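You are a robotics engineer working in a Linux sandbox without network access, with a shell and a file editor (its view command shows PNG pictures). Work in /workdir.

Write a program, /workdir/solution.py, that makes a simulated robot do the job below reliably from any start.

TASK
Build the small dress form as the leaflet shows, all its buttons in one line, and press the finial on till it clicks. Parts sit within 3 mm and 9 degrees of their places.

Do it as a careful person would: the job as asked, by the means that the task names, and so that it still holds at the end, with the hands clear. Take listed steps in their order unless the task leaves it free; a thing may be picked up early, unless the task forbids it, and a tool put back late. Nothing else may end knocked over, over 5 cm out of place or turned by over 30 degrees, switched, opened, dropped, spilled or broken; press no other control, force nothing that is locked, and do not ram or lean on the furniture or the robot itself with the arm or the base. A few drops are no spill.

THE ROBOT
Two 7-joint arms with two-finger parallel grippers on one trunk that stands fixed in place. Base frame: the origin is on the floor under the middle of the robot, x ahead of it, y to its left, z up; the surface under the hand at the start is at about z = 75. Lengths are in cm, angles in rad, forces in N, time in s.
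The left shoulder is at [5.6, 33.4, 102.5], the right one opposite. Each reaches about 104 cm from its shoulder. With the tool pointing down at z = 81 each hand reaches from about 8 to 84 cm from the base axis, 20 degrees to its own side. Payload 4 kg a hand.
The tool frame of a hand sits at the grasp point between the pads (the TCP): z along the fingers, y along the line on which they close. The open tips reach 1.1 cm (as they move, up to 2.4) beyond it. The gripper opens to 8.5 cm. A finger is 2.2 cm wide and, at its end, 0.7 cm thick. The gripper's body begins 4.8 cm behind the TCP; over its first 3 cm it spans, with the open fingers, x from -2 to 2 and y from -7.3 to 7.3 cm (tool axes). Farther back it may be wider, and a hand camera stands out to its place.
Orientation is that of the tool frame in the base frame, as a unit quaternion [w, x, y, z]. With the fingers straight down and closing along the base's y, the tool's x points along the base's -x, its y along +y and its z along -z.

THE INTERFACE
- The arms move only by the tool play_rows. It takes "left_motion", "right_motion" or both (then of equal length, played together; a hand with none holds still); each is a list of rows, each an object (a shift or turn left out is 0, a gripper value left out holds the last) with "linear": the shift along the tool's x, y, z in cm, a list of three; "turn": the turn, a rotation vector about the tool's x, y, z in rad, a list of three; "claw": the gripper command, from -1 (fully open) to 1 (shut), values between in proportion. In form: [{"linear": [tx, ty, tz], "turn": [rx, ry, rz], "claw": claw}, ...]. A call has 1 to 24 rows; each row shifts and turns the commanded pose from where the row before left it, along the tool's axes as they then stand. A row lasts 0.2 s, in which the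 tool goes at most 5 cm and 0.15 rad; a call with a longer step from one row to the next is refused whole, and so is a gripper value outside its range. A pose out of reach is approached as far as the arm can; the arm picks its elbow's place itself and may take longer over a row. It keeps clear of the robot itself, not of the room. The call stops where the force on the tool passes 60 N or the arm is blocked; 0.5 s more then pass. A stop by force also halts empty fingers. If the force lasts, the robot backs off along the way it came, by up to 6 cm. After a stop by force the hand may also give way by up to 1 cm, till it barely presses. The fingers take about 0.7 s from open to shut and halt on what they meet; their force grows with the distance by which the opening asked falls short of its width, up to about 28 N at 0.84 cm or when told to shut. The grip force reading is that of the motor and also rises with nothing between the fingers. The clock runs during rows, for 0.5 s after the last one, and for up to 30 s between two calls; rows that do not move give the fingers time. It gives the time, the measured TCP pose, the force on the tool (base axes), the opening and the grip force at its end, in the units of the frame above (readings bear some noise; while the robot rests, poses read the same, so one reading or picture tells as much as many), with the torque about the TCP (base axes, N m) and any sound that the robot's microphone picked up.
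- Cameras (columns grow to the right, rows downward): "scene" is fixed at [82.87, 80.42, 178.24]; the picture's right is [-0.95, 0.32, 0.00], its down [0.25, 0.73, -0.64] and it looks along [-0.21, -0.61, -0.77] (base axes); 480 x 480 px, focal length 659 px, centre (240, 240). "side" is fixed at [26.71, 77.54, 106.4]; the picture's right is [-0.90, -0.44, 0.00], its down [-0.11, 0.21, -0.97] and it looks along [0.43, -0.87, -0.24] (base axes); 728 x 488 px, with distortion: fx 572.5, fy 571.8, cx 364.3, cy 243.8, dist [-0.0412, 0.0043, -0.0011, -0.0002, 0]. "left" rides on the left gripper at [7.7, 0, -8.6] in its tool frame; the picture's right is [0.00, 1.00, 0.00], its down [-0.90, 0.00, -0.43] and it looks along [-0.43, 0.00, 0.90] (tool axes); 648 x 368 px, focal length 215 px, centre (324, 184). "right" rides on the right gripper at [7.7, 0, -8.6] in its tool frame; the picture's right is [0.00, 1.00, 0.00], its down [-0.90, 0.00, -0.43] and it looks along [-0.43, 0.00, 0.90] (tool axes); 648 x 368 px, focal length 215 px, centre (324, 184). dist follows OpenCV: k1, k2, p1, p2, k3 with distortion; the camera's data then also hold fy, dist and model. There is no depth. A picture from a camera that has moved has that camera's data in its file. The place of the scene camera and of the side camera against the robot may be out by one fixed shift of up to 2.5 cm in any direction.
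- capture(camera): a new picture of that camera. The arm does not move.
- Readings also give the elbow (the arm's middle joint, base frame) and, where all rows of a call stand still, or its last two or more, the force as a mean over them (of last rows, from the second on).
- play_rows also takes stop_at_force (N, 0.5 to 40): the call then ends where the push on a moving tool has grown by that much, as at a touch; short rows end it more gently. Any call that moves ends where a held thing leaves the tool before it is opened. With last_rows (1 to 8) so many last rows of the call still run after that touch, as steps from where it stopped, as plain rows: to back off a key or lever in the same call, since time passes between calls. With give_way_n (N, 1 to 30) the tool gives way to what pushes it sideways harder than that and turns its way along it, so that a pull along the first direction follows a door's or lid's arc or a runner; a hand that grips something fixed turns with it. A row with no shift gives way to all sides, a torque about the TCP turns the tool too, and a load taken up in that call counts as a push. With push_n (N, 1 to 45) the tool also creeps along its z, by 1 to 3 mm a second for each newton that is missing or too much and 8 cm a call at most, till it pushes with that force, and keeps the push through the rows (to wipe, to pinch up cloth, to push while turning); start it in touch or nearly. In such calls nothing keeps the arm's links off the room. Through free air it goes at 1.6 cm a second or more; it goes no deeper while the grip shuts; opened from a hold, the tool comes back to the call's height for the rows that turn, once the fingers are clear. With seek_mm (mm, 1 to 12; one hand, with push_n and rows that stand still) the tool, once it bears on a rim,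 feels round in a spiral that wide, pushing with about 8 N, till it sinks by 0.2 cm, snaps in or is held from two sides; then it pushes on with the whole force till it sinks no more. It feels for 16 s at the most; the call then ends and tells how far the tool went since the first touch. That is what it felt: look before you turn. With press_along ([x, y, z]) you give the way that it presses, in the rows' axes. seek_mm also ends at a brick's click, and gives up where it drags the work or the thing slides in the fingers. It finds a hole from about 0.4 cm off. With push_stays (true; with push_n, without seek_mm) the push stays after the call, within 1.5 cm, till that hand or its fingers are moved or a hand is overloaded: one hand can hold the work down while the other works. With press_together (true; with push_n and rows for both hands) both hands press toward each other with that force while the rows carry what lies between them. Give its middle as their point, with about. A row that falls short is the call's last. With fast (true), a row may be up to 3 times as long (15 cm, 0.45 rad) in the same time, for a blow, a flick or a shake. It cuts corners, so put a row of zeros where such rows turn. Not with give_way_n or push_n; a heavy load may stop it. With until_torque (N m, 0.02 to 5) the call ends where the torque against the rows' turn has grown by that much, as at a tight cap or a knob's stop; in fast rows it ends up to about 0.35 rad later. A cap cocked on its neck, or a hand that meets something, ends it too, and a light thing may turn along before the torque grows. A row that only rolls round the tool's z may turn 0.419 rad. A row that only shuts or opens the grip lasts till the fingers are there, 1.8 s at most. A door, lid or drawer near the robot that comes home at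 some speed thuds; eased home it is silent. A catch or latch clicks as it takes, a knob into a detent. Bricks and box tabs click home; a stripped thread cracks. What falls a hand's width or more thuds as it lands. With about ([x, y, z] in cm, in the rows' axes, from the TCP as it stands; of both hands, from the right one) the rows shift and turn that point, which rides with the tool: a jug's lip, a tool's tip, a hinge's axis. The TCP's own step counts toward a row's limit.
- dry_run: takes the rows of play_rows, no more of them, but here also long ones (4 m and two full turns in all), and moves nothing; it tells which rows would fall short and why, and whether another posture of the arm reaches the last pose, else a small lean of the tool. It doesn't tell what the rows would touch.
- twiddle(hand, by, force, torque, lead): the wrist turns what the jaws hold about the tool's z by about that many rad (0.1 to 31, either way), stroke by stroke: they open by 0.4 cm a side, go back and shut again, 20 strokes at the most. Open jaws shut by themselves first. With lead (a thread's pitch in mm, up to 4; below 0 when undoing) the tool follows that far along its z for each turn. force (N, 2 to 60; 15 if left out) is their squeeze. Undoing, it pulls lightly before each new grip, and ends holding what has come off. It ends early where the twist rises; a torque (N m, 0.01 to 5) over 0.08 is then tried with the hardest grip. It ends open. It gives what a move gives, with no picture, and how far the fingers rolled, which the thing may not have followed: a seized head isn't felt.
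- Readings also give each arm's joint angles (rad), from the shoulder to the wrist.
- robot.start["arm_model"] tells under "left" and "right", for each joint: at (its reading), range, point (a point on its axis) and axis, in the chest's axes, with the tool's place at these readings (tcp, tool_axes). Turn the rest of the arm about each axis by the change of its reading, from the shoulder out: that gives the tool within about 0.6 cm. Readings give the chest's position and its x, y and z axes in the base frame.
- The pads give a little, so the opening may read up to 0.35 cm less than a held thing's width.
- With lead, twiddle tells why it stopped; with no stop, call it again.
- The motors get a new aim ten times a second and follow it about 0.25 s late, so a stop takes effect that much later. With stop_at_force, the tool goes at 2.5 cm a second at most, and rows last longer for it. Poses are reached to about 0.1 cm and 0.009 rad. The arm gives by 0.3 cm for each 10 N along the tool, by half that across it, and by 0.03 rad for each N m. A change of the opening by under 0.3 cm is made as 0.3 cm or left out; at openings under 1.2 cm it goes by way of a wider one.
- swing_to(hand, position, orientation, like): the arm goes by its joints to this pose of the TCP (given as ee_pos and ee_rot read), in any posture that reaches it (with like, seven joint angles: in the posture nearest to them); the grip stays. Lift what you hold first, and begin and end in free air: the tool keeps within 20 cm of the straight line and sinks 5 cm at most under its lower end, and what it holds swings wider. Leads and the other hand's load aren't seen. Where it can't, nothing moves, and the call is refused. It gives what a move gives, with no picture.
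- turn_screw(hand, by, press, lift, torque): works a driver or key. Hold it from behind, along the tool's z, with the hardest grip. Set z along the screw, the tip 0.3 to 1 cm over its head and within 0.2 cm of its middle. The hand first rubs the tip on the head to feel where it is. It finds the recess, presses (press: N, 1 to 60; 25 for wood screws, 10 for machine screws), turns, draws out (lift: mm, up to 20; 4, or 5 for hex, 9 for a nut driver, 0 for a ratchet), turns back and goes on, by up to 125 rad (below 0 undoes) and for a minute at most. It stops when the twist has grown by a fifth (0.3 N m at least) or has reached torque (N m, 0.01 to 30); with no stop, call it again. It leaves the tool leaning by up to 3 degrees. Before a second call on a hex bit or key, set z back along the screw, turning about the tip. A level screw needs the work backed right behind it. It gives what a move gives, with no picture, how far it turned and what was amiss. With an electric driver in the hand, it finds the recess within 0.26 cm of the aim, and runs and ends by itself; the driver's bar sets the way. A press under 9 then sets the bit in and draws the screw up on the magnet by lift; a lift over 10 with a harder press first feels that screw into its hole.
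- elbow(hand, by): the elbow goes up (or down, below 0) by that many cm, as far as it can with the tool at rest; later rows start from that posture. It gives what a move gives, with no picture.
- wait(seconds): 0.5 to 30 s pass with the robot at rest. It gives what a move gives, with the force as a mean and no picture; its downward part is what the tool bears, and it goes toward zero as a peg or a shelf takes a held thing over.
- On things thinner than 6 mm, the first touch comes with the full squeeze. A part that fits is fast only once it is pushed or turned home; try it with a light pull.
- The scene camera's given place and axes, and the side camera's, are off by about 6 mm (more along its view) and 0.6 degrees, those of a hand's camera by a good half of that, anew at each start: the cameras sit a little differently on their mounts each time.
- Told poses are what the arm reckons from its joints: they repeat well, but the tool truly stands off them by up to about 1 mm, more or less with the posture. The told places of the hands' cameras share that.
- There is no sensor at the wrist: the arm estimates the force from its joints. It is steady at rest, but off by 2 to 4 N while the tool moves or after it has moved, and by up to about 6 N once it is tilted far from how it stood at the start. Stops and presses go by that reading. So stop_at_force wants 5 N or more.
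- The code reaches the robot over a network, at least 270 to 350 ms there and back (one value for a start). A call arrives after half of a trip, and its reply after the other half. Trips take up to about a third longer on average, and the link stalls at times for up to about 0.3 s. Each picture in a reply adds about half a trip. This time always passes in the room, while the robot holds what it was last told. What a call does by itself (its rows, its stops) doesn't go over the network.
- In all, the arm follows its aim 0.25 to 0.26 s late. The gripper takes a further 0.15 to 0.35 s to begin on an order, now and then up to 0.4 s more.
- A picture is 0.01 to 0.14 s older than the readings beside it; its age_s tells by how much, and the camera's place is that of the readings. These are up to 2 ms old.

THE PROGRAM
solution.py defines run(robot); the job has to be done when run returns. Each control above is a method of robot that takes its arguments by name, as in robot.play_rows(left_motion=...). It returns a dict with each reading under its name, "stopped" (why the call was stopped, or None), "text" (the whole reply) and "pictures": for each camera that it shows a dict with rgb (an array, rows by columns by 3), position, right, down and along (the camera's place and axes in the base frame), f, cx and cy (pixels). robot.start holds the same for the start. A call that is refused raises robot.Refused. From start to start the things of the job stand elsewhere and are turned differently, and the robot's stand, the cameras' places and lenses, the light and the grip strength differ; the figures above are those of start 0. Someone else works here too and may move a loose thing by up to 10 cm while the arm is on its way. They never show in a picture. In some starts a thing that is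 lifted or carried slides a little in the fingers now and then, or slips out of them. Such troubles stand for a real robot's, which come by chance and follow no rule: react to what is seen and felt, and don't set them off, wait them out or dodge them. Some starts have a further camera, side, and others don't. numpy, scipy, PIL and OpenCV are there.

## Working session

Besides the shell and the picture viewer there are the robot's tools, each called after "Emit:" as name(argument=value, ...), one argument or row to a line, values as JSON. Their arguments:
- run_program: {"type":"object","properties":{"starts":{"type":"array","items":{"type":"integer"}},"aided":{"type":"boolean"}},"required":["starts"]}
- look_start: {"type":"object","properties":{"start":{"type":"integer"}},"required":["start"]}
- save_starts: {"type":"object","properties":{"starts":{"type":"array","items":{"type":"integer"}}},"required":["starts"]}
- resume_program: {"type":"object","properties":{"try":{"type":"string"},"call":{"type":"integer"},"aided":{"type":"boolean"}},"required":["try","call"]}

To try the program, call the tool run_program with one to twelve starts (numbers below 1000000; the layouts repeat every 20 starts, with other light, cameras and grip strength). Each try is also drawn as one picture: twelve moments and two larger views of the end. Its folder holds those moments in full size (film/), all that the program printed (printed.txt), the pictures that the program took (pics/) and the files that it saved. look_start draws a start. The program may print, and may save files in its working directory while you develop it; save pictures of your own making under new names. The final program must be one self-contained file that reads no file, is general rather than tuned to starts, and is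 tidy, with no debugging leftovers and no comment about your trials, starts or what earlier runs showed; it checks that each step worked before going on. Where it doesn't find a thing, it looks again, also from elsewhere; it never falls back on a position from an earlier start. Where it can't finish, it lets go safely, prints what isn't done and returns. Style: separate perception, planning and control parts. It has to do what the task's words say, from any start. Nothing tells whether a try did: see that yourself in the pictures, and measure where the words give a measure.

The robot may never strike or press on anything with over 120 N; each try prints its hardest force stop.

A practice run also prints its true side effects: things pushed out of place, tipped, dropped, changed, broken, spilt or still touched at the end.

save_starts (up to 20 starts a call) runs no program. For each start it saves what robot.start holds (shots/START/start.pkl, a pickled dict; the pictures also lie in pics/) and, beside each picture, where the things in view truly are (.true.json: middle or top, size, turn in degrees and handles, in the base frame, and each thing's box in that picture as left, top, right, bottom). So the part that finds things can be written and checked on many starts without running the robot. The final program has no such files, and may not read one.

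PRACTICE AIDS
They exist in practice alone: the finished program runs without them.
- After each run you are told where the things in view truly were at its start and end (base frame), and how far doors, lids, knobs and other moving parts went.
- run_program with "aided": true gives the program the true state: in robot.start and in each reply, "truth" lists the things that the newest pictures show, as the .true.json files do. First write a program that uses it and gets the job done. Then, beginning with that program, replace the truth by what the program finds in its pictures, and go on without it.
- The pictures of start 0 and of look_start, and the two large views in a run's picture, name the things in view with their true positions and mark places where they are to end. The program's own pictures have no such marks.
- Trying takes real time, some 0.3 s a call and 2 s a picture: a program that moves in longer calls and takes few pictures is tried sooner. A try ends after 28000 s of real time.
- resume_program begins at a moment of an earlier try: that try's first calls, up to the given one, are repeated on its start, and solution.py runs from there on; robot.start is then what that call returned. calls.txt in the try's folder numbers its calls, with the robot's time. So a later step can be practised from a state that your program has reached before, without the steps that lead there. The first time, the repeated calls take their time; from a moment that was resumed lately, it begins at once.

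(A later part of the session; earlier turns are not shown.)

```bash
cd /workdir && cat src/33_find.py
```

```text
def part_edges(part, view, pose):
    """The edges of a part that show in a view. A mirror-like wall shows none of its own."""
    segments = []
    if not part.mirror:
        outline = silhouette(view, pose, part.rings)
        on_rim = np.all(outline[:, :, 2] == part.height, axis=1) & part.rim
        segments.append(outline[~on_rim])
    if part.rim:
        segments.append(loop(part.rings[-1]))
    if part.bored:
        segments.append(loop(oblong(part.height, *SLOT) if part.keyed else oval(part.height, BORE)))
    return np.vstack(segments)


def tone(rgb):
    """Two hues and a brightness, each in units of how much it varies with light and camera."""
    red, green, blue = np.moveaxis(np.log(np.asarray(rgb, np.float32) + 8), -1, 0)
    return np.stack([(red - green) / 0.12, (blue - green) / 0.16, (red + green + blue) / 0.9], -1)


def likeness(rgb, colour):
    return np.exp(-0.5 * np.sum((tone(rgb) - tone(colour)) ** 2, -1))


def colour_map(views, colour, level):
    """How much each cell of the grid, taken to lie at this level, looks like the colour."""
    points = np.dstack([GRID, np.broadcast_to(level, GRID.shape[:2])]).astype(np.float32)
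    total, weights = np.zeros(GRID.shape[:2]), np.full(GRID.shape[:2], 1e-9)
    for view in views:
        pixels = view.project(points)
        weight = view.shows(pixels, view.fingers) / np.sum((points - view.pose[:3, 3]) ** 2, -1) ** 2
        total += weight * likeness(view.sample(view.smooth, pixels), colour)
        weights += weight
    return total / weights


def disc(radius, hole=-1.0):
    """A round or ring-shaped kernel for the grid."""
    steps = CELL * np.arange(-round(radius / CELL), round(radius / CELL) + 1)
    distance = np.hypot(*np.meshgrid(steps, steps))
    return np.uint8((distance < radius + CELL / 2) & (distance > hole))


def blobs(part, views, allowed, count=6):
    """Poses at which a patch of the part's colour and size stands out, the clearest first."""
    level = colour_map(views, part.colour, TABLE + part.height * (1.0 if part.rim else 0.7))
    width = np.ptp(part.rings[-1 if part.rim else 0][:, 1]) / 2
    inner, outer = disc(width - 0.15, BORE if part.bored else -1.0), disc(part.radius + 1.5, part.radius + 0.5)
    score = cv2.filter2D(level, -1, inner / inner.sum()) - 1.5 * cv2.filter2D(level, -1, outer / outer.sum())
    score = np.where(allowed, score, 0.0)
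    for _ in range(count):
        peak = np.unravel_index(np.argmax(score), score.shape)
        if score[peak] < 0.03:
            return
        near = np.linalg.norm(GRID - GRID[peak], axis=2) < part.radius + 0.6
        score[near] = 0.0
        middle = np.average(GRID[near], 0, level[near] ** 2)
        spread = np.cov(GRID[near].T, aweights=level[near] ** 2)
        yield upright(*middle, TABLE, 0.5 * np.arctan2(2 * spread[0, 1], spread[0, 0] - spread[1, 1]))


def nearest_views(views, point, count=5):
    showing = [view for view in views if view.shows(view.project(point), view.fingers)]
    return sorted(showing, key=lambda view: np.linalg.norm(view.pose[:3, 3] - point))[:count]


def fit_lying(part, pose, views, reaches=(8, 5, 3, 2, 1.5)):
    """Fit a part that stands on the table."""
    freedom = np.array([1.0, 1.0, 0.03, 0.0, 0.0, 0.3 * part.oblong])
    return fit_outline(partial(part_edges, part), pose, views, freedom, reaches)


def resemblance(part, fit, views, mounted=False):
    """From 0 to 1: how well the outline, the colour and the hole bear out a fitted pose."""
    level = part.points[:, 2].mean() if part.askew else part.height
    face = part.rings[-1] if part.attitude is None else oval(level, 0.2)
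    inner = oval(level, BORE if part.bored else 0.3)
    spots = transform(fit.pose, np.vstack([(face + inner) / 2, [0.0, 0.0, level]]))
    colour, hole = [], []
    for view in views:
        pixels = view.project(spots)
        shown = view.shows(pixels, view.fingers)
        if shown[-1] and shown.mean() > 0.5:
            samples = view.sample(view.smooth, pixels[None])[0][shown]
            colour.append(np.mean(likeness(samples[:-1], part.colour)))
            hole.append(np.clip(4 * (0.85 - samples[-1].sum() / np.median(samples[:-1].sum(1) + 1)), 0, 1))
    if not colour:
        return 0.0
    hole_fits = 1.0 if mounted or part is FOOT or part.askew else np.mean(hole) if part.bored else 0.6 - np.mean(hole)
    return fit.match * np.mean(colour) ** 0.3 * (0.5 + 0.5 * hole_fits)


def find_near(part, expected, views):
    """The best fit of a part that should stand at about this pose, with its resemblance."""
    fits = [fit_lying(part, start, views, (12, 8, 5, 3, 2, 1.5)) for start in around(expected, 0.5)]
    return max(((resemblance(part, fit, views), fit) for fit in fits), key=itemgetter(0))


def button_votes(part, pose, views):
    """The views that show a button where this pose puts it, less those that show a bare wall there."""
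    bottom, top = part.rings[:2]
    wall = (bottom + top)[[36, 34, 38]] / 2
    share = 0.75 / abs(wall[1, 0])
    wall = wall[0] + (wall - wall[0]) * [share, share ** 2, 0.0] - [0.0, 0.12, 0.0]
    normal = pose[:3, :3] @ unit(np.cross([1.0, 0.0, 0.0], top[36] - bottom[36]))
    brighter, least_facing = (-1, 0.2) if part.dark_button else (1, -0.1)
    votes = 0.0
    for view in views:
        sight = view.pose[:3, 3] - transform(pose, wall[0])
        across = np.linspace(-0.2, 0.2, 5)[:, None, None] * unit(np.cross(pose[:3, 0], sight))
        pixels = view.project(transform(pose, wall) + across)
        in_sight = unit(sight) @ normal > least_facing and np.linalg.norm(sight) < 55
        if in_sight and view.shows(pixels, view.fingers).all():
            shade = brighter * np.log(view.sample(view.smooth, pixels).min(-1) + 30)
            votes += np.clip(np.max(shade[:, 0] - shade[:, 1:].max(1)) / 0.16 - 1, -1, 1)
    return votes


def half_turned(part, pose):
    """The pose that gives nearly the same outline with the button on the other side."""
    return nudged(pose, [0.0, 2 * part.rings[-1][:, 1].mean(), 0.0, 0.0, 0.0, np.pi])


def facing_of(part, pose, views):
    """The slice's pose with its button on the side where the views have it, and how sure that is."""
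    near = nearest_views(views, pose[:3, 3])
    fits = [fit_lying(part, start, near, (3, 2, 1.5)) for start in (pose, half_turned(part, pose))]
    lopsided = abs(part.points[:, 1].mean()) > 0.01
    scores = [button_votes(part, fit.pose, views) + 15 * lopsided * resemblance(part, fit, near) for fit in fits]
    return fits[np.argmax(scores)].pose, np.ptp(scores)


def sightings(part, views, allowed):
    """Places on the table where the part may be, as (resemblance, pose)."""
    for blob in blobs(part, views, allowed):
        near = nearest_views(views, blob[:3, 3] + UP)
        if len(near) >= (3 if part.on_side else 1):
            yaws = np.arange(12) * np.pi / 6 if part.on_side else [yaw_of(blob)]
            fits = [fit_lying(part, upright(*blob[:3, 3], yaw), near) for yaw in yaws]
            if part.keyed and fits[0].match > 0.35:
                fits.append(fit_lying(part, half_turned(part, fits[0].pose), near, (3, 2, 1.5)))
            yield max(((resemblance(part, fit, near), fit.pose) for fit in fits), key=itemgetter(0))


def footprint(part, pose, margin=0.0):
    """A mask of the cells under a part."""
    mask = np.zeros(GRID.shape[:2], np.uint8)
    row, column = cells(transform(pose, part.points))
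    cv2.fillConvexPoly(mask, cv2.convexHull(np.column_stack([column, row]).astype(np.int32)), 1)
    return cv2.dilate(mask, disc(margin)) > 0


def find_parts(parts, views):
    """The poses of those parts that the views show. The clearest sightings take their places first."""
    found, allowed = {}, np.ones(GRID.shape[:2], bool)

    def wanted(part):
        return all(part.upright is not other.upright for other in found)

    for least in (0.55, 0.45, 0.35):
        options = [(score, part, pose) for part in filter(wanted, parts)
                   for score, pose in sightings(part, views, allowed)]
        for score, part, pose in sorted(options, key=itemgetter(0), reverse=True):
            if any(p.is_really is part.upright for p in parts) and score>.35 and wanted(part): note('    option', part.name, part.is_really is not None, part.on_side, round(score,2), P(pose), TR(part.name))  #DBG
            if score > least and wanted(part) and allowed[cells(pose[:3, 3])]:
                found[part] = pose
                allowed = allowed & ~footprint(part, pose, 0.6)
    return found


def askew_fits(part, blob, views):
    """Fits of a part's outline to a blob with the part free to tilt, each as (the part as it lies, its fit)."""
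    middle = make_pose(-part.points.mean(0))
    edges, freedom = partial(part_edges, part.tilted(middle)), np.array([1.0, 1.0, 1.0, 0.4, 0.4, 0.3 * part.keyed])
    yaws = (0.0, np.pi) if part.keyed else np.arange(6) * np.pi / 3
    for yaw, roll in itertools.product(yaws, (0.3, 1.0, 1.7, 2.4, 3.0)):
        start = blob @ make_pose(1.7 * UP, rotation(yaw * UP) @ rotation([roll, 0.0, 0.0]))
        fit = fit_outline(edges, start, views, freedom, (10, 8, 5, 3, 2, 1.5))
        along = fit.pose[:2, 0 if part.keyed else 2]
        frame = upright(*fit.pose[:2, 3], TABLE, np.arctan2(along[1], along[0]))
        attitude = np.linalg.inv(frame) @ fit.pose @ middle
        heights = transform(attitude, part.points)[:, 2]
        if -0.4 < heights.min() < 2.5:
            held_from = max(heights.min() + 0.2, heights.mean() - 0.8)
            yield part.tilted(attitude, held_from=held_from, squeeze=2.0), replace(fit, pose=frame)


def reconsider(part, found, views, table):
    """The found parts, with this fallen one as lying askew if that explains the views clearly better."""
    others = {other: pose for other, pose in found.items() if other.upright is not part}
    match = max([0.4] + [fit_lying(way, pose, nearest_views(views, pose[:3, 3]), (1.5,)).match
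                         for way, pose in found.items() if way not in others])
    allowed = cv2.dilate(np.uint8(table), disc(12.0)) > 0
    for other, pose in others.items():
        allowed &= ~footprint(BARE_ROD if other is FOOT else other, pose)
    options = []
    for blob in blobs(replace(part, rim=False, bored=False), views, allowed, 3) if match < 0.7 else ():
        near = nearest_views(views, blob[:3, 3] + UP, 7)
        options += [(resemblance(way, fit, near), way, fit) for way, fit in askew_fits(part, blob, near)
                    if len(near) > 2 and fit.match > match + 0.15]
    score, way, fit = max(options, key=itemgetter(0), default=(0.0, None, None))
    note('    askew?', part.name, round(match,2), round(score,2), fit and (round(fit.match,2), P(fit.pose @ way.attitude)), TR(part.name))  #DBG
    return {**others, way: fit.pose} if score > 0.45 else found


def stand_edges(built, view, pose):
    """The edges of the foot, of the bare length of the rod and of the uppermost part on it."""
    stack = (seat_of(built[-1]) + built[-1].height if built else seat_of(PARTS[0])) - TIP
    base = np.array([0.0, 0.0, TABLE - TIP])
    segments = [silhouette(view, pose, [ring + base for ring in FOOT.rings]),
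                silhouette(view, pose, [oval(-1.15, PIN), oval(-0.15, PIN)])]
    if stack < -2.0:
        shoulder = oblong(-1.65, *ROD)
        rod = silhouette(view, pose, [oblong(stack, *ROD), shoulder, oblong(-1.15, 0.25, 0.25)])
        segments.append(rod[(rod[:, 0, 2] != rod[:, 1, 2]) | (rod[:, 0, 2] == shoulder[0, 2])])
        eye = (view.pose[:3, 3] - pose[:3, 3]) @ pose[:3, :3]
        segments.append(loop(shoulder)[unit(loop(shoulder).mean(1) * [1, 1, 0]) @ unit(eye) > 0.15])
        if np.abs(unit(eye[:2])).min() > 0.3:
            segments.append([[[*np.sign(eye[:2]) * ROD, z] for z in (stack, -1.65)]])
    return np.vstack(segments)


def fit_stand(built, pose, views, reaches, turn=0.1, hidden=None):
    freedom = np.array([0.5, 0.5, 0.03, 0.002, 0.002, turn])
    return fit_outline(partial(stand_edges, built), pose, views, freedom, reaches, hidden)


def refit_rod(built, expected, views, part, held):
    """The stand's place, which is nearly known, from views in which a held part hides some of it."""
    hidden = [view.fingers | view.cover([transform(view.tool @ held, part.points)], 3) for view in views]
    fits = [fit_stand(built, start, views, (6, 4, 2.5, 1.5, 1.5), 0.0, hidden) for start in around(expected, 0.3)]
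    return max(fits, key=lambda fit: fit.match - 0.2 * gap_between(fit.pose, expected)[0])


def fit_rod(built, position, views):
    """The stand's pose from close views of its tip. The rod's wide side is known up to half a turn."""
    fits = [fit_stand(built, upright(*position[:2], TIP, yaw), views, (5, 3, 2, 1.5, 1.5))
            for yaw in np.linspace(0, np.pi, 12, endpoint=False)]
    note('rod fits', sorted([(round(float(f.match),2),round(np.degrees(yaw_of(f.pose))%180)) for f in fits])[::-1][:6])  #DBG
    return fit_stand(built, max(fits, key=lambda fit: fit.match).pose, views, (3,) * 10)


def fit_held(part, expected, yaw, views):
    """Fit a part, in the tool's frame, that is gripped at this yaw. It counts as shifted only on clear evidence."""
    twist = upright(0.0, 0.0, 0.0, 0.0 if part.keyed else yaw)
    start = expected @ twist

    def fit(step, freedom):
        return fit_outline(partial(part_edges, part), nudged(start, step), views, np.array(freedom),
                           (8, 5, 3, 2, 1.5, 1.5), carried=[view.tool for view in views])

    def merit(fit):
        return fit.match - 0.3 * gap_between(fit.pose, start)[1]

    firm = fit(np.zeros(6), [0.15, 0.08, 0.05, 0.01, 0.015, 0.02 * part.keyed])
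    guesses = np.diag([0.7, 0.0, 0.0, 0.13, 0.3, 0.0])[[0, 3, 4]]
    loose = max((fit(step, [0.4, 0.2, 0.25, 0.08, 0.1, 0.05 * part.keyed])
                 for step in (np.zeros(6), *guesses, *-guesses)), key=merit)
    DEBUG['held']=(round(float(firm.match),2),round(float(loose.match),2))  #DBG
    best = loose if merit(loose) > merit(firm) + 1.2 / np.sqrt(firm.count + 1) else firm
    return replace(best, pose=best.pose @ twist.T)


def is_mounted(part, place, views):
    """Whether the views show the part at its place on the rod."""
    freedom = np.array([0.2, 0.2, 0.1, 0.01, 0.01, 0.1 * part.keyed])
    fit = fit_outline(partial(part_edges, part), place, views, freedom, (5, 3, 2, 1.5))
    note('  mounted', D(np.linalg.inv(place) @ fit.pose), round(fit.match,2), round(resemblance(part, fit, views, True),2), TR(part.name), TR('foot'))  #DBG
    score = fit.match * resemblance(part, fit, views, mounted=True)
    seen = score > (0.1 if part is FINIAL else 0.23) or (part.mirror and fit.match > 0.7)
    return seen and gap_between(fit.pose, place)[0] < 0.5


def table_colour(views, places):
    """The table's colour among the places where the parts lie."""
    points = np.array([(a + b) / 2 for a, b in itertools.combinations(places, 2)])
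    samples = []
    for view in views:
        pixels = view.project(points)
        samples.append(view.sample(view.smooth, pixels[None])[0][view.shows(pixels, view.fingers)])
    return np.median(np.vstack(samples), axis=0)


def table_top(places):
    """A mask of the cells that are surely on the table: those well inside the ring of its things."""
    row, column = cells(np.array(places))
    mask = np.zeros(GRID.shape[:2], np.uint8)
    cv2.fillConvexPoly(mask, cv2.convexHull(np.column_stack([column, row]).astype(np.int32)), 1)
    return cv2.erode(mask, disc(1.0)) > 0


def flat_surfaces(points):
    """The level or steep planes, as (slope along x, slope along y, height), that many points lie on."""
    chance = np.random.default_rng(0)
    while len(points) >= 25:
        terms = np.column_stack([points[:, :2], np.ones(len(points))])
        trials = [np.linalg.lstsq(terms[three], points[three, 2], rcond=None)[0]
                  for three in chance.integers(len(points), size=(500, 3))]
        trials = [plane for plane in trials if 0.8 < np.hypot(*plane[:2]) < 4]
        trials += [np.array([0.0, 0.0, z]) for z in np.arange(TABLE, TABLE + 30, 0.2)]
        plane = max(trials, key=lambda plane: np.sum(np.abs(terms @ plane - points[:, 2]) < 0.4))
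        off = np.abs(terms @ plane - points[:, 2])
        if np.sum(off < 0.5) < 25:
            return
        yield plane, points[off < 0.5]
        points = points[off > 1.5 + np.hypot(*plane[:2])]


def find_clutter(views, points, table_colour):
    """A height map of the other things on the table: the leaning leaflet and the flat books."""
    heights = np.full(GRID.shape[:2], TABLE)
    covered = cv2.dilate(np.uint8(colour_map(views, table_colour, TABLE) < 0.15), disc(0.9)) > 0
    surfaces = flat_surfaces(points[(points[:, 2] > TABLE + 3.5) & (points[:, 2] < TABLE + 30)])
    for plane, features in sorted(surfaces, key=lambda surface: -np.hypot(*surface[0][:2])):
        level = np.clip(GRID @ plane[:2] + plane[2], TABLE, TABLE + 30)
        seeds = np.zeros(GRID.shape[:2], np.uint8)
        seeds[cells(features)] = 1
        solid = ((colour_map(views, table_colour, level) < 0.15) & (level > TABLE) & (covered | plane[:2].any())
                 & (ndimage.distance_transform_edt(1 - seeds) * CELL < 20)
                 & (cv2.dilate(np.uint8(heights > TABLE), disc(4)) == 0))
        solid = cv2.morphologyEx(np.uint8(solid), cv2.MORPH_CLOSE, disc(0.6))
        solid = cv2.morphologyEx(solid, cv2.MORPH_OPEN, np.ones((25, 25)))
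        labels, count = ndimage.label(ndimage.binary_fill_holes(solid))
        seeded = np.bincount(labels[cells(features)], minlength=count + 1) >= 4
        heights = np.where(seeded[labels] & (labels > 0), level, heights)
    return heights


@dataclass
class Scene:
    """All that is known of the table."""

    stand: np.ndarray = None
    clutter: np.ndarray = None
    table: np.ndarray = None
    colour: np.ndarray = None
    lying: dict = field(default_factory=dict)
    built: list = field(default_factory=list)
    dropped: set = field(default_factory=set)

    @property
    def next_part(self):
        """The part to work on: the lowest one that is not on the rod, or else the finial."""
        return PARTS[min(len(self.built), len(PARTS) - 1)]

    def as_it_lies(self, part):
        """The part in the attitude in which it lies on the table, or None if it was not found there."""
        return next((other for other in self.lying if other.upright is part), None)

    def place_of(self, part):
        """Where the part belongs on the rod."""
        return at_height(self.stand, seat_of(part))


def read_table(scene, views, points):
    """Enter what the views show into the scene. True if nothing is missing or in doubt."""
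    loose = [part for part in PARTS if part not in scene.built]
    dropped = [part for part in loose if part in scene.dropped]
    found = find_parts(loose + [way for part in dropped for way in part.fallen] + [FOOT], views)
    sure = FOOT in found
    for part in [part for part in found if part.keyed and not part.is_really]:
        found[part], sureness = facing_of(part, found[part], views)
        sure = sure and sureness > 2.5
        if sureness < 3: note('  sureness', part.name, round(sureness,1))  #DBG
    if scene.table is None and len(found) > 5:
        places = [pose[:3, 3] for pose in found.values()]
        scene.table, scene.colour = table_top(places), table_colour(views, places)
    if scene.table is not None:
        scene.clutter = find_clutter(views, points, scene.colour)
        found = {part: pose for part, pose in found.items()
                 if not (part.on_side and scene.clutter[cells(pose[:3, 3])] > TABLE)}
        for part in dropped:
            found = reconsider(part, found, views, scene.table)
    if FOOT in found:
        scene.stand = upright(*found.pop(FOOT)[:2, 3], TIP, 0.0 if scene.stand is None else yaw_of(scene.stand))
    scene.lying = found
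    missing = [part for part in loose if not scene.as_it_lies(part)]
    scene.dropped.update(missing)
    return sure and not missing
```

```bash
cd /workdir && cat src/50_arm.py dev/hooks.py res.py t.py mk.sh final.sh ep.sh sum.sh dev/sub.py
```

```text
# ======================================================================================
# Control: moving one arm, and noticing when a move does not go as planned.
# ======================================================================================

class Setback(Exception):
    """A step did not work out; it may on another try."""


class Link:
    """The robot with its newest readings, and whether the last sound of a push fit was that of going home."""

    def __init__(self, robot):
        self.robot = robot
        self.readings = dict(robot.start)
        self.clicked = False

    def call(self, control, **arguments):
        try:
            reply = getattr(self.robot, control)(**arguments)
        except self.robot.Refused as refusal:
            raise Setback(f"{control} was refused: {refusal}") from refusal
        self.readings.update(reply)
        for sound in re.findall("snap|click|pop", reply.get("heard") or ""):
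            self.clicked = sound != "pop"
        extra={k:v for k,v in reply.items() if not k.startswith(('left','right','chest','stopped')) and k not in('t','text','pictures','truth','taken')}  #DBG
        if extra or reply.get('stopped'): note('    !', reply.get('t'), extra, (reply['stopped'] or '')[:150].replace('the force on the tool changed by as much as was asked; the commanded pose now lies on the row','touch')[:110])  #DBG
        return reply


class Arm:
    """One arm with its gripper and camera."""

    def __init__(self, link, side):
        self.link, self.side = link, side
        self.chain = Chain(link.readings, side)
        self.mount = None
        self.trail = []
        self.asked_opening = WIDEST

    def read(self, name):
        return np.array(self.link.readings[f"{self.side}_{name}"])

    @property
    def pose(self):
        w, x, y, z = self.read("ee_rot")
        return make_pose(self.read("ee_pos"), Rotation.from_quat([x, y, z, w]).as_matrix())

    @property
    def opening(self):
        return float(self.read("finger_gap"))

    def _play(self, rows, **options):
        return self.link.call("play_rows", **{f"{self.side}_motion": rows}, **options)

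    def _glide(self, goal, shares, **options):
        """One call that takes the tool these shares of the straight way to the goal."""
        start = self.pose
        spin = rotation_vector(start[:3, :3].T @ goal[:3, :3])
        poses = [make_pose(start[:3, 3] + share * (goal - start)[:3, 3], start[:3, :3] @ rotation(share * spin))
                 for share in (0.0, *shares)]
        steps = [np.linalg.inv(before) @ after for before, after in zip(poses, poses[1:])]
        return self._play([{"linear": step[:3, 3].tolist(), "turn": rotation_vector(step[:3, :3]).tolist()}
                           for step in steps], **options)

    def move(self, *waypoints, pace=4.5):
        """Go through free air, easing into and out of each stretch."""
        for goal in interpolate(self.pose, waypoints, 13 * pace, 1.8):
            self.trail.append(self.pose)
            distance, angle = gap_between(self.pose, goal)
            count = int(np.ceil(np.pi / 2 * max(distance / pace, angle / 0.14))) + 1
            shares = (1 - np.cos(np.pi * np.arange(1, count + 1) / count)) / 2
            stopped = self._glide(goal, [*shares, 1.0])["stopped"]
            distance, angle = gap_between(self.pose, goal)
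            if distance > .45 or angle > .02: note('    short', self.side, round(distance,2), round(angle,3), self.read('joint angles'))  #DBG
            if stopped or distance > 1.0 or angle > 0.06:
                raise Setback(f"the {self.side} arm fell short: {stopped or 'out of reach'}")

    def feel(self, goal, step=0.5, force=7.0):
        """Go slowly toward the goal, and stop at a touch. True if something was touched."""
        self.trail.append(self.pose)
        for stop in interpolate(self.pose, [goal], 22 * step, 1.0):
            distance, angle = gap_between(self.pose, stop)
            count = min(int(max(distance / step, angle / 0.05)) + 1, 23)
            if self._glide(stop, [*np.arange(1, count + 1) / count, 1.0], stop_at_force=force)["stopped"]:
                return True
        return False

    def push_down(self, force):
        """Bear down for a few seconds with this force on what the tool touches."""
        self._play([{"linear": [0.0, 0.0, 0.0]}] * 15, push_n=force, press_along=(-UP @ self.pose[:3, :3]).tolist())

    def ease_off(self):
        """Rise far enough to take up what the arm has given under a push."""
        self._glide(shifted(self.pose, 6.0 * UP), [*np.linspace(0.1, 1.0, 10), 1.0])

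    def retrace(self, length=0):
        """Go back the way the hand came, until its trail has this length (below 0: by that many moves)."""
        for _ in self.trail[length:]:
            *earlier, last = self.trail
            with suppress(Setback):
                self.move(last, pace=3.0)
            self.trail = earlier

    def _swing_to(self, joints):
        pose = self.chain.forward(joints)[2]
        x, y, z, w = Rotation.from_matrix(pose[:3, :3]).as_quat().tolist()
        with suppress(Setback):
            self.link.call("swing_to", hand=self.side, position=pose[:3, 3].tolist(), orientation=[w, x, y, z],
                           like=joints.tolist())

    def swing(self, joints):
        """Change to another posture at home: in one go if the arm will, else in stages."""
        self.trail = []
        for stages, tolerance in ((1, 0.1), (3, 0.3), (6, 0.3)):
            start = self.read("joint angles")
            if np.abs(start - joints).max() > tolerance:
                if stages > 1: note('    swing off', self.side, start, joints)  #DBG
                for stage in np.linspace(start, joints, stages + 1)[1:]:
                    self._swing_to(stage)
        if gap_between(self.pose, self.chain.forward(joints)[2])[0] > 5:
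            raise Setback(f"the {self.side} arm did not reach its posture")

    def set_fingers(self, opening):
        self.asked_opening = opening
        self._play([{"claw": float(np.clip(1 - 2 * opening / WIDEST, -1, 1))}])

    @property
    def holding(self):
        """Whether something keeps the fingers from the opening that they were asked for."""
        return self.opening > self.asked_opening + 0.17

    def settle(self):
        self.link.call("wait", seconds=0.5)

    def look(self):
        self.settle()
        picture = self.link.call("capture", camera=self.side)["pictures"][self.side]
        return View(picture, self.pose, self.opening, np.eye(4) if self.mount is None else self.mount)


import pickle, time
DEBUG={}; TRUE={}; COUNT=[0]
np.set_printoptions(precision=2,suppress=True,linewidth=200)
def note(*a):
    with open('log.txt','a') as f: print(*a,file=f)
def tilt_of(p): return np.arccos(np.clip(p[2,2],-1,1))
def P(p): return '[%.2f %.2f %.2f y%.1f t%.1f]'%(*p[:3,3],np.degrees(yaw_of(p)),np.degrees(tilt_of(p)))
def D(p): return '<%.2f %.2f %.2f | %.1f %.1f %.1f>'%(*p[:3,3],*np.degrees(rotation_vector(p[:3,:3])))
def TR(n):
    t=TRUE.get({'shoulder slice':'cream shoulder slice','finial':'top finial','foot':'dress form foot'}.get(n,n))
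    return '' if t is None else 'T%s y%s t%s'%(t['centre'],t.get('yaw'),t.get('tilt'))
def vdump(v): return ({'rgb':cv2.imencode('.png',v.rgb)[1],'right':v.told[:3,0],'down':v.told[:3,1],'along':v.told[:3,2],'position':v.told[:3,3],'f':v.focal,'cx':v.centre[0]+.5,'cy':v.centre[1]+.5},v.tool,v.opening,v.mount)
def vload(d): return View({**d[0],'rgb':cv2.imdecode(d[0]['rgb'],1)},*d[1:])
def dump(job,kind,views=(),**kw):
    sc=job.scene; COUNT[0]+=1
    extra=dict(clutter=None if sc.clutter is None else sc.clutter.astype(np.float16),table=sc.table,colour=sc.colour) if kind in('survey','noplan','state') else {}
    pickle.dump(dict(kw,views=[vdump(v) for v in views],stand=sc.stand,lying={key(p):q for p,q in sc.lying.items()},dropped=[p.name for p in sc.dropped],built=len(sc.built),calls=job.robot.calls,mounts={s:a.mount for s,a in job.arms.items()},truth=dict(TRUE),joints={s:a.read('joint angles') for s,a in job.arms.items()},**extra),open('d%03d_%s.pkl'%(COUNT[0],kind),'wb'))
STATE={}
class Spy:
    def __init__(s,r):
        s.r=r; s.calls=STATE.get('calls',0); s.start={**STATE.get('start',{}),**r.start}; s.see(r.start); pickle.dump({k:v for k,v in s.start.items() if k!='pictures'},open('start.pkl','wb'))
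    def see(s,o):
        for t in o.get('truth') or []: TRUE[t['name']]=t
    def __getattr__(s,k):
        a=getattr(s.r,k)
        if k=='Refused': return a
        def f(**kw): s.calls+=1; o=a(**kw); s.see(o); return o
        return f
def key(p): return (p.name,tuple(p.attitude.ravel()),p.held_from) if p.askew else p.name+('/side' if p.on_side else '/head' if p.is_really else '')
class _BY(dict):
    def __missing__(s,k): return s[k[0]].tilted(np.reshape(k[1],(4,4)),held_from=k[2],squeeze=2.0)
BY=_BY({key(q):q for p in PARTS for q in [p]+p.fallen})
def scene_from(d): return Scene(d['stand'],d['clutter'].astype(float),d['table'],d['colour'],{BY[n]:q for n,q in d['lying'].items()},PARTS[:d['built']],{BY[n] for n in d.get('dropped',[])})
def restore(job):
    job.scene=scene_from(STATE)
    for k,a in job.arms.items(): a.mount=STATE['mounts'][k]
    return job
"""res.py RUN DUMPNO [extra.py]: solution.py that resumes from that dump"""
import sys,glob,pickle,zlib,base64,os
os.system('sh /workdir/mk.sh')
d=glob.glob('/workdir/runs/%s*'%sys.argv[1])[0]
S=pickle.load(open(glob.glob(d+'/d%03d_*'%int(sys.argv[2]))[0],'rb')); 
if 'clutter' not in S:
    V=pickle.load(open(sorted(f for f in glob.glob(d+'/d*_s[ut][ra]*') if int(f.split('/d')[-1][:3])<=int(sys.argv[2]))[-1],'rb')); S.update({k:V[k] for k in('clutter','table','colour')})
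    if 'mounts' not in S: S['mounts']={'right':V['views'][0][3],'left':V['views'][6][3]}
S['start']={'arm_model':pickle.load(open(d+'/start.pkl','rb'))['arm_model']}; S.pop('views'); print('call',S.get('calls'))
open('/workdir/solution.py','a').write('\nimport zlib,base64\nSTATE.update(pickle.loads(zlib.decompress(base64.b64decode(%r))))\n'%base64.b64encode(zlib.compress(pickle.dumps(S)))+(open(sys.argv[3]).read() if sys.argv[3:] else ''))
from dev.runs import *
import base; base.note=print
ims=[]
for run in ['028_start106','028_start111']:
  for d in list(dumps(run,'survey'))[-2:]:
   for n in (12,24):
    sc=scene_from(d); base.TRUE.update(d['truth']); t0=time.time(); V=d['views'][:n]
    print(d['file'],n,read_table(sc,V,np.vstack(d['points'])),round(time.time()-t0,1))
    p=sc.as_it_lies(BY['shoulder slice'])
    if p:
        pose=sc.lying[p]; c=pose[:3,3]+1.5*UP
        ims.append(np.hstack([cv2.resize(crop(draw(v,part_edges(p,v,pose),pose),v,c,130),(200,200)) for v in nearest_views(V,c,7)]))
cv2.imwrite('v.png',np.vstack(ims[::2]))
cd /workdir; cat src/*.py dev/hooks.py > base.py; cp base.py solution.py
cd /workdir; cat src/*.py | grep -v '#DBG$' > solution.py
export OMP_NUM_THREADS=1 OPENBLAS_NUM_THREADS=1; (python dev/evalplan.py 0 > /tmp/a.txt 2>&1 & python dev/evalplan.py 1 > /tmp/b.txt 2>&1; wait); cat /tmp/a.txt /tmp/b.txt
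for d in /workdir/runs/$1*; do echo "== ${d##*/}"; grep -E "SETBACK|RETRY|^  press|blocked|heard|short|swing off| nudge | tip |sureness|survey|^rod \[|  ! " $d/log.txt | grep -v "hand): touch" | cut -c1-${2:-170}; done
def sub(p,a,b):
    p='/workdir/src/'+p+'.py'
    s=open(p).read(); assert s.count(a)==1,(p,a,s.count(a)); open(p,'w').write(s.replace(a,b))
def between(p,a,b,new):
    p='/workdir/src/'+p+'.py'
    s=open(p).read(); i=s.index(a); j=s.index(b,i); open(p,'w').write(s[:i]+new+s[j:])
```

View /workdir/v.png

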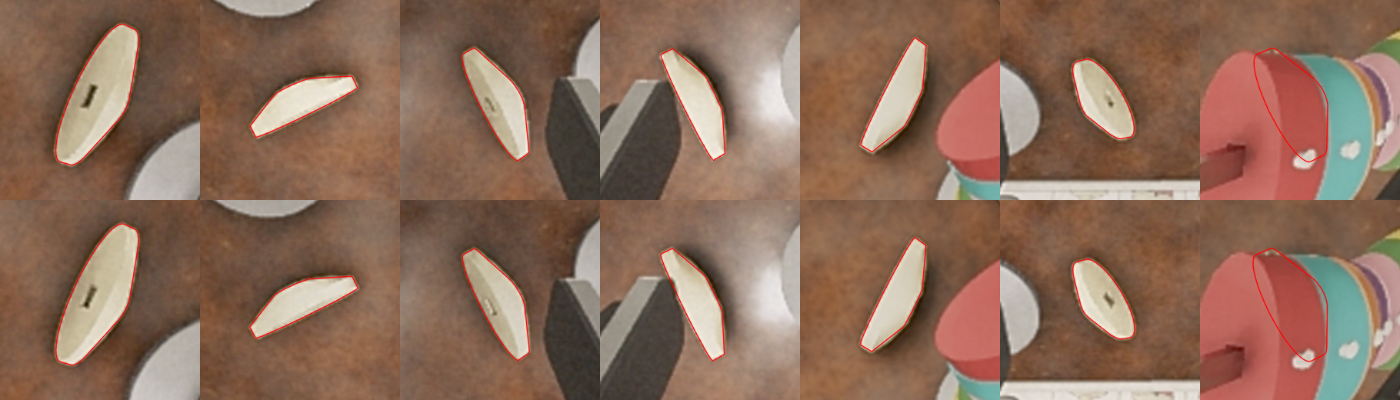

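```bash
cd /workdir && cat dev/runs.py dev/evalfalse.py dev/x_tip.py; ls runs/028_start111 | tail -40; tail -30 runs/028_start111/log.txt | cut -c1-200
```

```text
import sys; sys.path.insert(0,'/workdir')
from base import *; from mont import *
import glob,os
def dumps(run,kind=''):
    for f in sorted(glob.glob('/workdir/runs/%s*/d*%s.pkl'%(run,kind))):
        d=pickle.load(open(f,'rb')); d['views']=[vload(v) for v in d['views']]; d['file']=f[14:]; yield d
def draw(v,segs,pose,im=None,s=3,col=(0,0,255)):
    if im is None: im=up(gam(v.rgb[...,::-1]),s)
    for a,b in (v.project(transform(pose,segs))+.5)*s-.5: cv2.line(im,tuple(np.round(a*4).astype(int)),tuple(np.round(b*4).astype(int)),col,1,cv2.LINE_AA,2)
    return im
def crop(im,v,pt,r,s=3):
    c=((v.project(np.array(pt))+.5)*s).astype(int); im=cv2.copyMakeBorder(im,r,r,r,r,0); c=np.clip(c,0,[im.shape[1]-2*r,im.shape[0]-2*r]); return im[c[1]:c[1]+2*r,c[0]:c[0]+2*r]
from dev.runs import *
import base; base.note=lambda *a:None
seen=set()
for run in sys.argv[1:]:
  for d in dumps(run,'survey'):
    k=d['file'].split('/')[0]
    if k in seen: continue
    seen.add(k); sc=scene_from(d); V=d['views']; out=[]
    allowed=~footprint(FOOT,at_height(sc.stand,TABLE),.6)
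    for p,q in sc.lying.items(): allowed&=~footprint(p,q,.6)
    dist=ndimage.distance_transform_edt(~sc.table)*CELL
    for p in PARTS:
        for q in [p]+p.fallen:
            for s,pose in sightings(q,V,allowed):
                if s>.3 and allowed[cells(pose[:3,3])]: out.append('%s %.2f (%.0f,%.0f) d%.0f n%d'%(key(q),s,*pose[:2,3],dist[cells(pose[:3,3])],len(nearest_views(V,pose[:3,3]+UP))))
    print(k,len(V),out,flush=True)

def run(robot):
    robot = Spy(robot); job = Job(robot); sc = job.scene; job.survey()
    def plan(f, *a):
        t0=time.time(); r=f(sc, *a, {s: a.chain for s, a in job.arms.items()}, {s: a.read("joint angles") for s, a in job.arms.items()})
        note('plan %.1f s'%(time.time()-t0)); return r
    for name in NAMES:
        part = BY[name]; fake = replace(part, is_really=part); BY[key(fake)+'x']=fake
        try:
            sc.lying[fake] = sc.lying.pop(part); sc.dropped.add(part)
            for k in range(4):
                trip = plan(plan_part, fake)
                if not trip: break
                job.make(trip)
                if trip.task == 'nudge': sc.lying[fake] = trip.goal
                if trip.task == 'tip': break
        except Setback as e: note('SETBACK', e)
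        note('==== tipped', name); job.survey()
        for k in range(8):
            try:
                if not job.surveyed: job.survey()
                now = sc.as_it_lies(part)
                if now is None or not now.is_really: break
                trip = plan(plan_trip, part)
                if not trip: note('NOPLAN'); dump(job,'noplan'); break
                job.make(trip)
            except Setback as e: note('SETBACK', e); job.surveyed = False
        note('==== end', name, now and key(now), TR(name))
d059_spot.pkl
d060_aim.pkl
d061_mounted.pkl
d062_state.pkl
d063_spot.pkl
d064_spot.pkl
d065_state.pkl
d066_spot.pkl
d067_aim.pkl
d068_mounted.pkl
d069_state.pkl
d070_spot.pkl
d071_spot.pkl
d072_state.pkl
d073_spot.pkl
d074_survey.pkl
d075_rod.pkl
d076_noplan.pkl
d077_survey.pkl
d078_rod.pkl
d079_noplan.pkl
d080_survey.pkl
d081_rod.pkl
d082_noplan.pkl
d083_survey.pkl
d084_rod.pkl
d085_noplan.pkl
d086_survey.pkl
d087_rod.pkl
d088_noplan.pkl
d089_survey.pkl
d090_rod.pkl
d091_noplan.pkl
film
film.png
log.txt
pics
printed.txt
solution.py
start.pkl
survey 1784.8 missing ['shoulder slice'] fallen []
rod fits [(0.75, 176), (0.75, 172), (0.73, 0), (0.69, 156), (0.68, 119), (0.66, 138)]
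rod [67.74 10.26 99.48 y-5.3 t0.0] 0.72 T[67.6, 10.2, 87.2] y175.0 t0
  mounted <0.06 0.01 0.02 | -0.0 -0.1 -0.1> 0.48 0.22 T[66.0, 22.2, 76.7] y26.0 t106 T[67.6, 10.2, 87.2] y175.0 t0
SETBACK 1827.6 no way was found to the shoulder slice
survey 2027.7 missing ['shoulder slice'] fallen []
rod fits [(0.74, 173), (0.73, 176), (0.71, 1), (0.68, 158), (0.67, 118), (0.65, 107)]
rod [67.74 10.25 99.46 y174.4 t0.0] 0.71 T[67.6, 10.2, 87.2] y175.0 t0
  mounted <0.07 0.02 -0.01 | 0.0 -0.1 0.0> 0.46 0.2 T[66.0, 22.2, 76.7] y26.0 t106 T[67.6, 10.2, 87.2] y175.0 t0
SETBACK 2071.1 no way was found to the shoulder slice
survey 2273.4 missing ['shoulder slice'] fallen []
rod fits [(0.75, 172), (0.74, 176), (0.72, 180), (0.67, 156), (0.66, 118), (0.65, 109)]
rod [67.75 10.27 99.49 y174.3 t0.0] 0.71 T[67.6, 10.2, 87.2] y175.0 t0
  mounted <0.07 0.00 0.02 | -0.0 -0.1 -0.0> 0.47 0.21 T[66.0, 22.2, 76.7] y26.0 t106 T[67.6, 10.2, 87.2] y175.0 t0
SETBACK 2315.8 no way was found to the shoulder slice
survey 2517.3 missing ['shoulder slice'] fallen []
rod fits [(0.74, 173), (0.73, 176), (0.7, 1), (0.65, 157), (0.64, 121), (0.64, 109)]
rod [67.74 10.26 99.48 y174.7 t0.1] 0.71 T[67.6, 10.2, 87.2] y175.0 t0
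  mounted <0.08 0.01 -0.02 | -0.0 -0.0 -0.3> 0.47 0.2 T[66.0, 22.2, 76.7] y26.0 t106 T[67.6, 10.2, 87.2] y175.0 t0
SETBACK 2559.9 no way was found to the shoulder slice
survey 2760.8 missing ['shoulder slice'] fallen []
rod fits [(0.75, 175), (0.75, 172), (0.72, 0), (0.67, 157), (0.67, 121), (0.67, 106)]
rod [67.75 10.26 99.47 y173.9 t0.0] 0.73 T[67.6, 10.2, 87.2] y175.0 t0
  mounted <0.07 0.01 -0.01 | -0.0 -0.0 -0.3> 0.47 0.21 T[66.0, 22.2, 76.7] y26.0 t106 T[67.6, 10.2, 87.2] y175.0 t0
SETBACK 2803.1 no way was found to the shoulder slice
survey 3003.1 missing ['shoulder slice'] fallen []
rod fits [(0.72, 173), (0.71, 176), (0.69, 2), (0.65, 153), (0.65, 120), (0.64, 109)]
rod [67.74 10.25 99.46 y174.3 t0.1] 0.7 T[67.6, 10.2, 87.2] y175.0 t0
  mounted <0.03 0.02 -0.00 | 0.0 -0.0 0.3> 0.48 0.21 T[66.0, 22.2, 76.7] y26.0 t106 T[67.6, 10.2, 87.2] y175.0 t0
SETBACK 3045.7 no way was found to the shoulder slice
```

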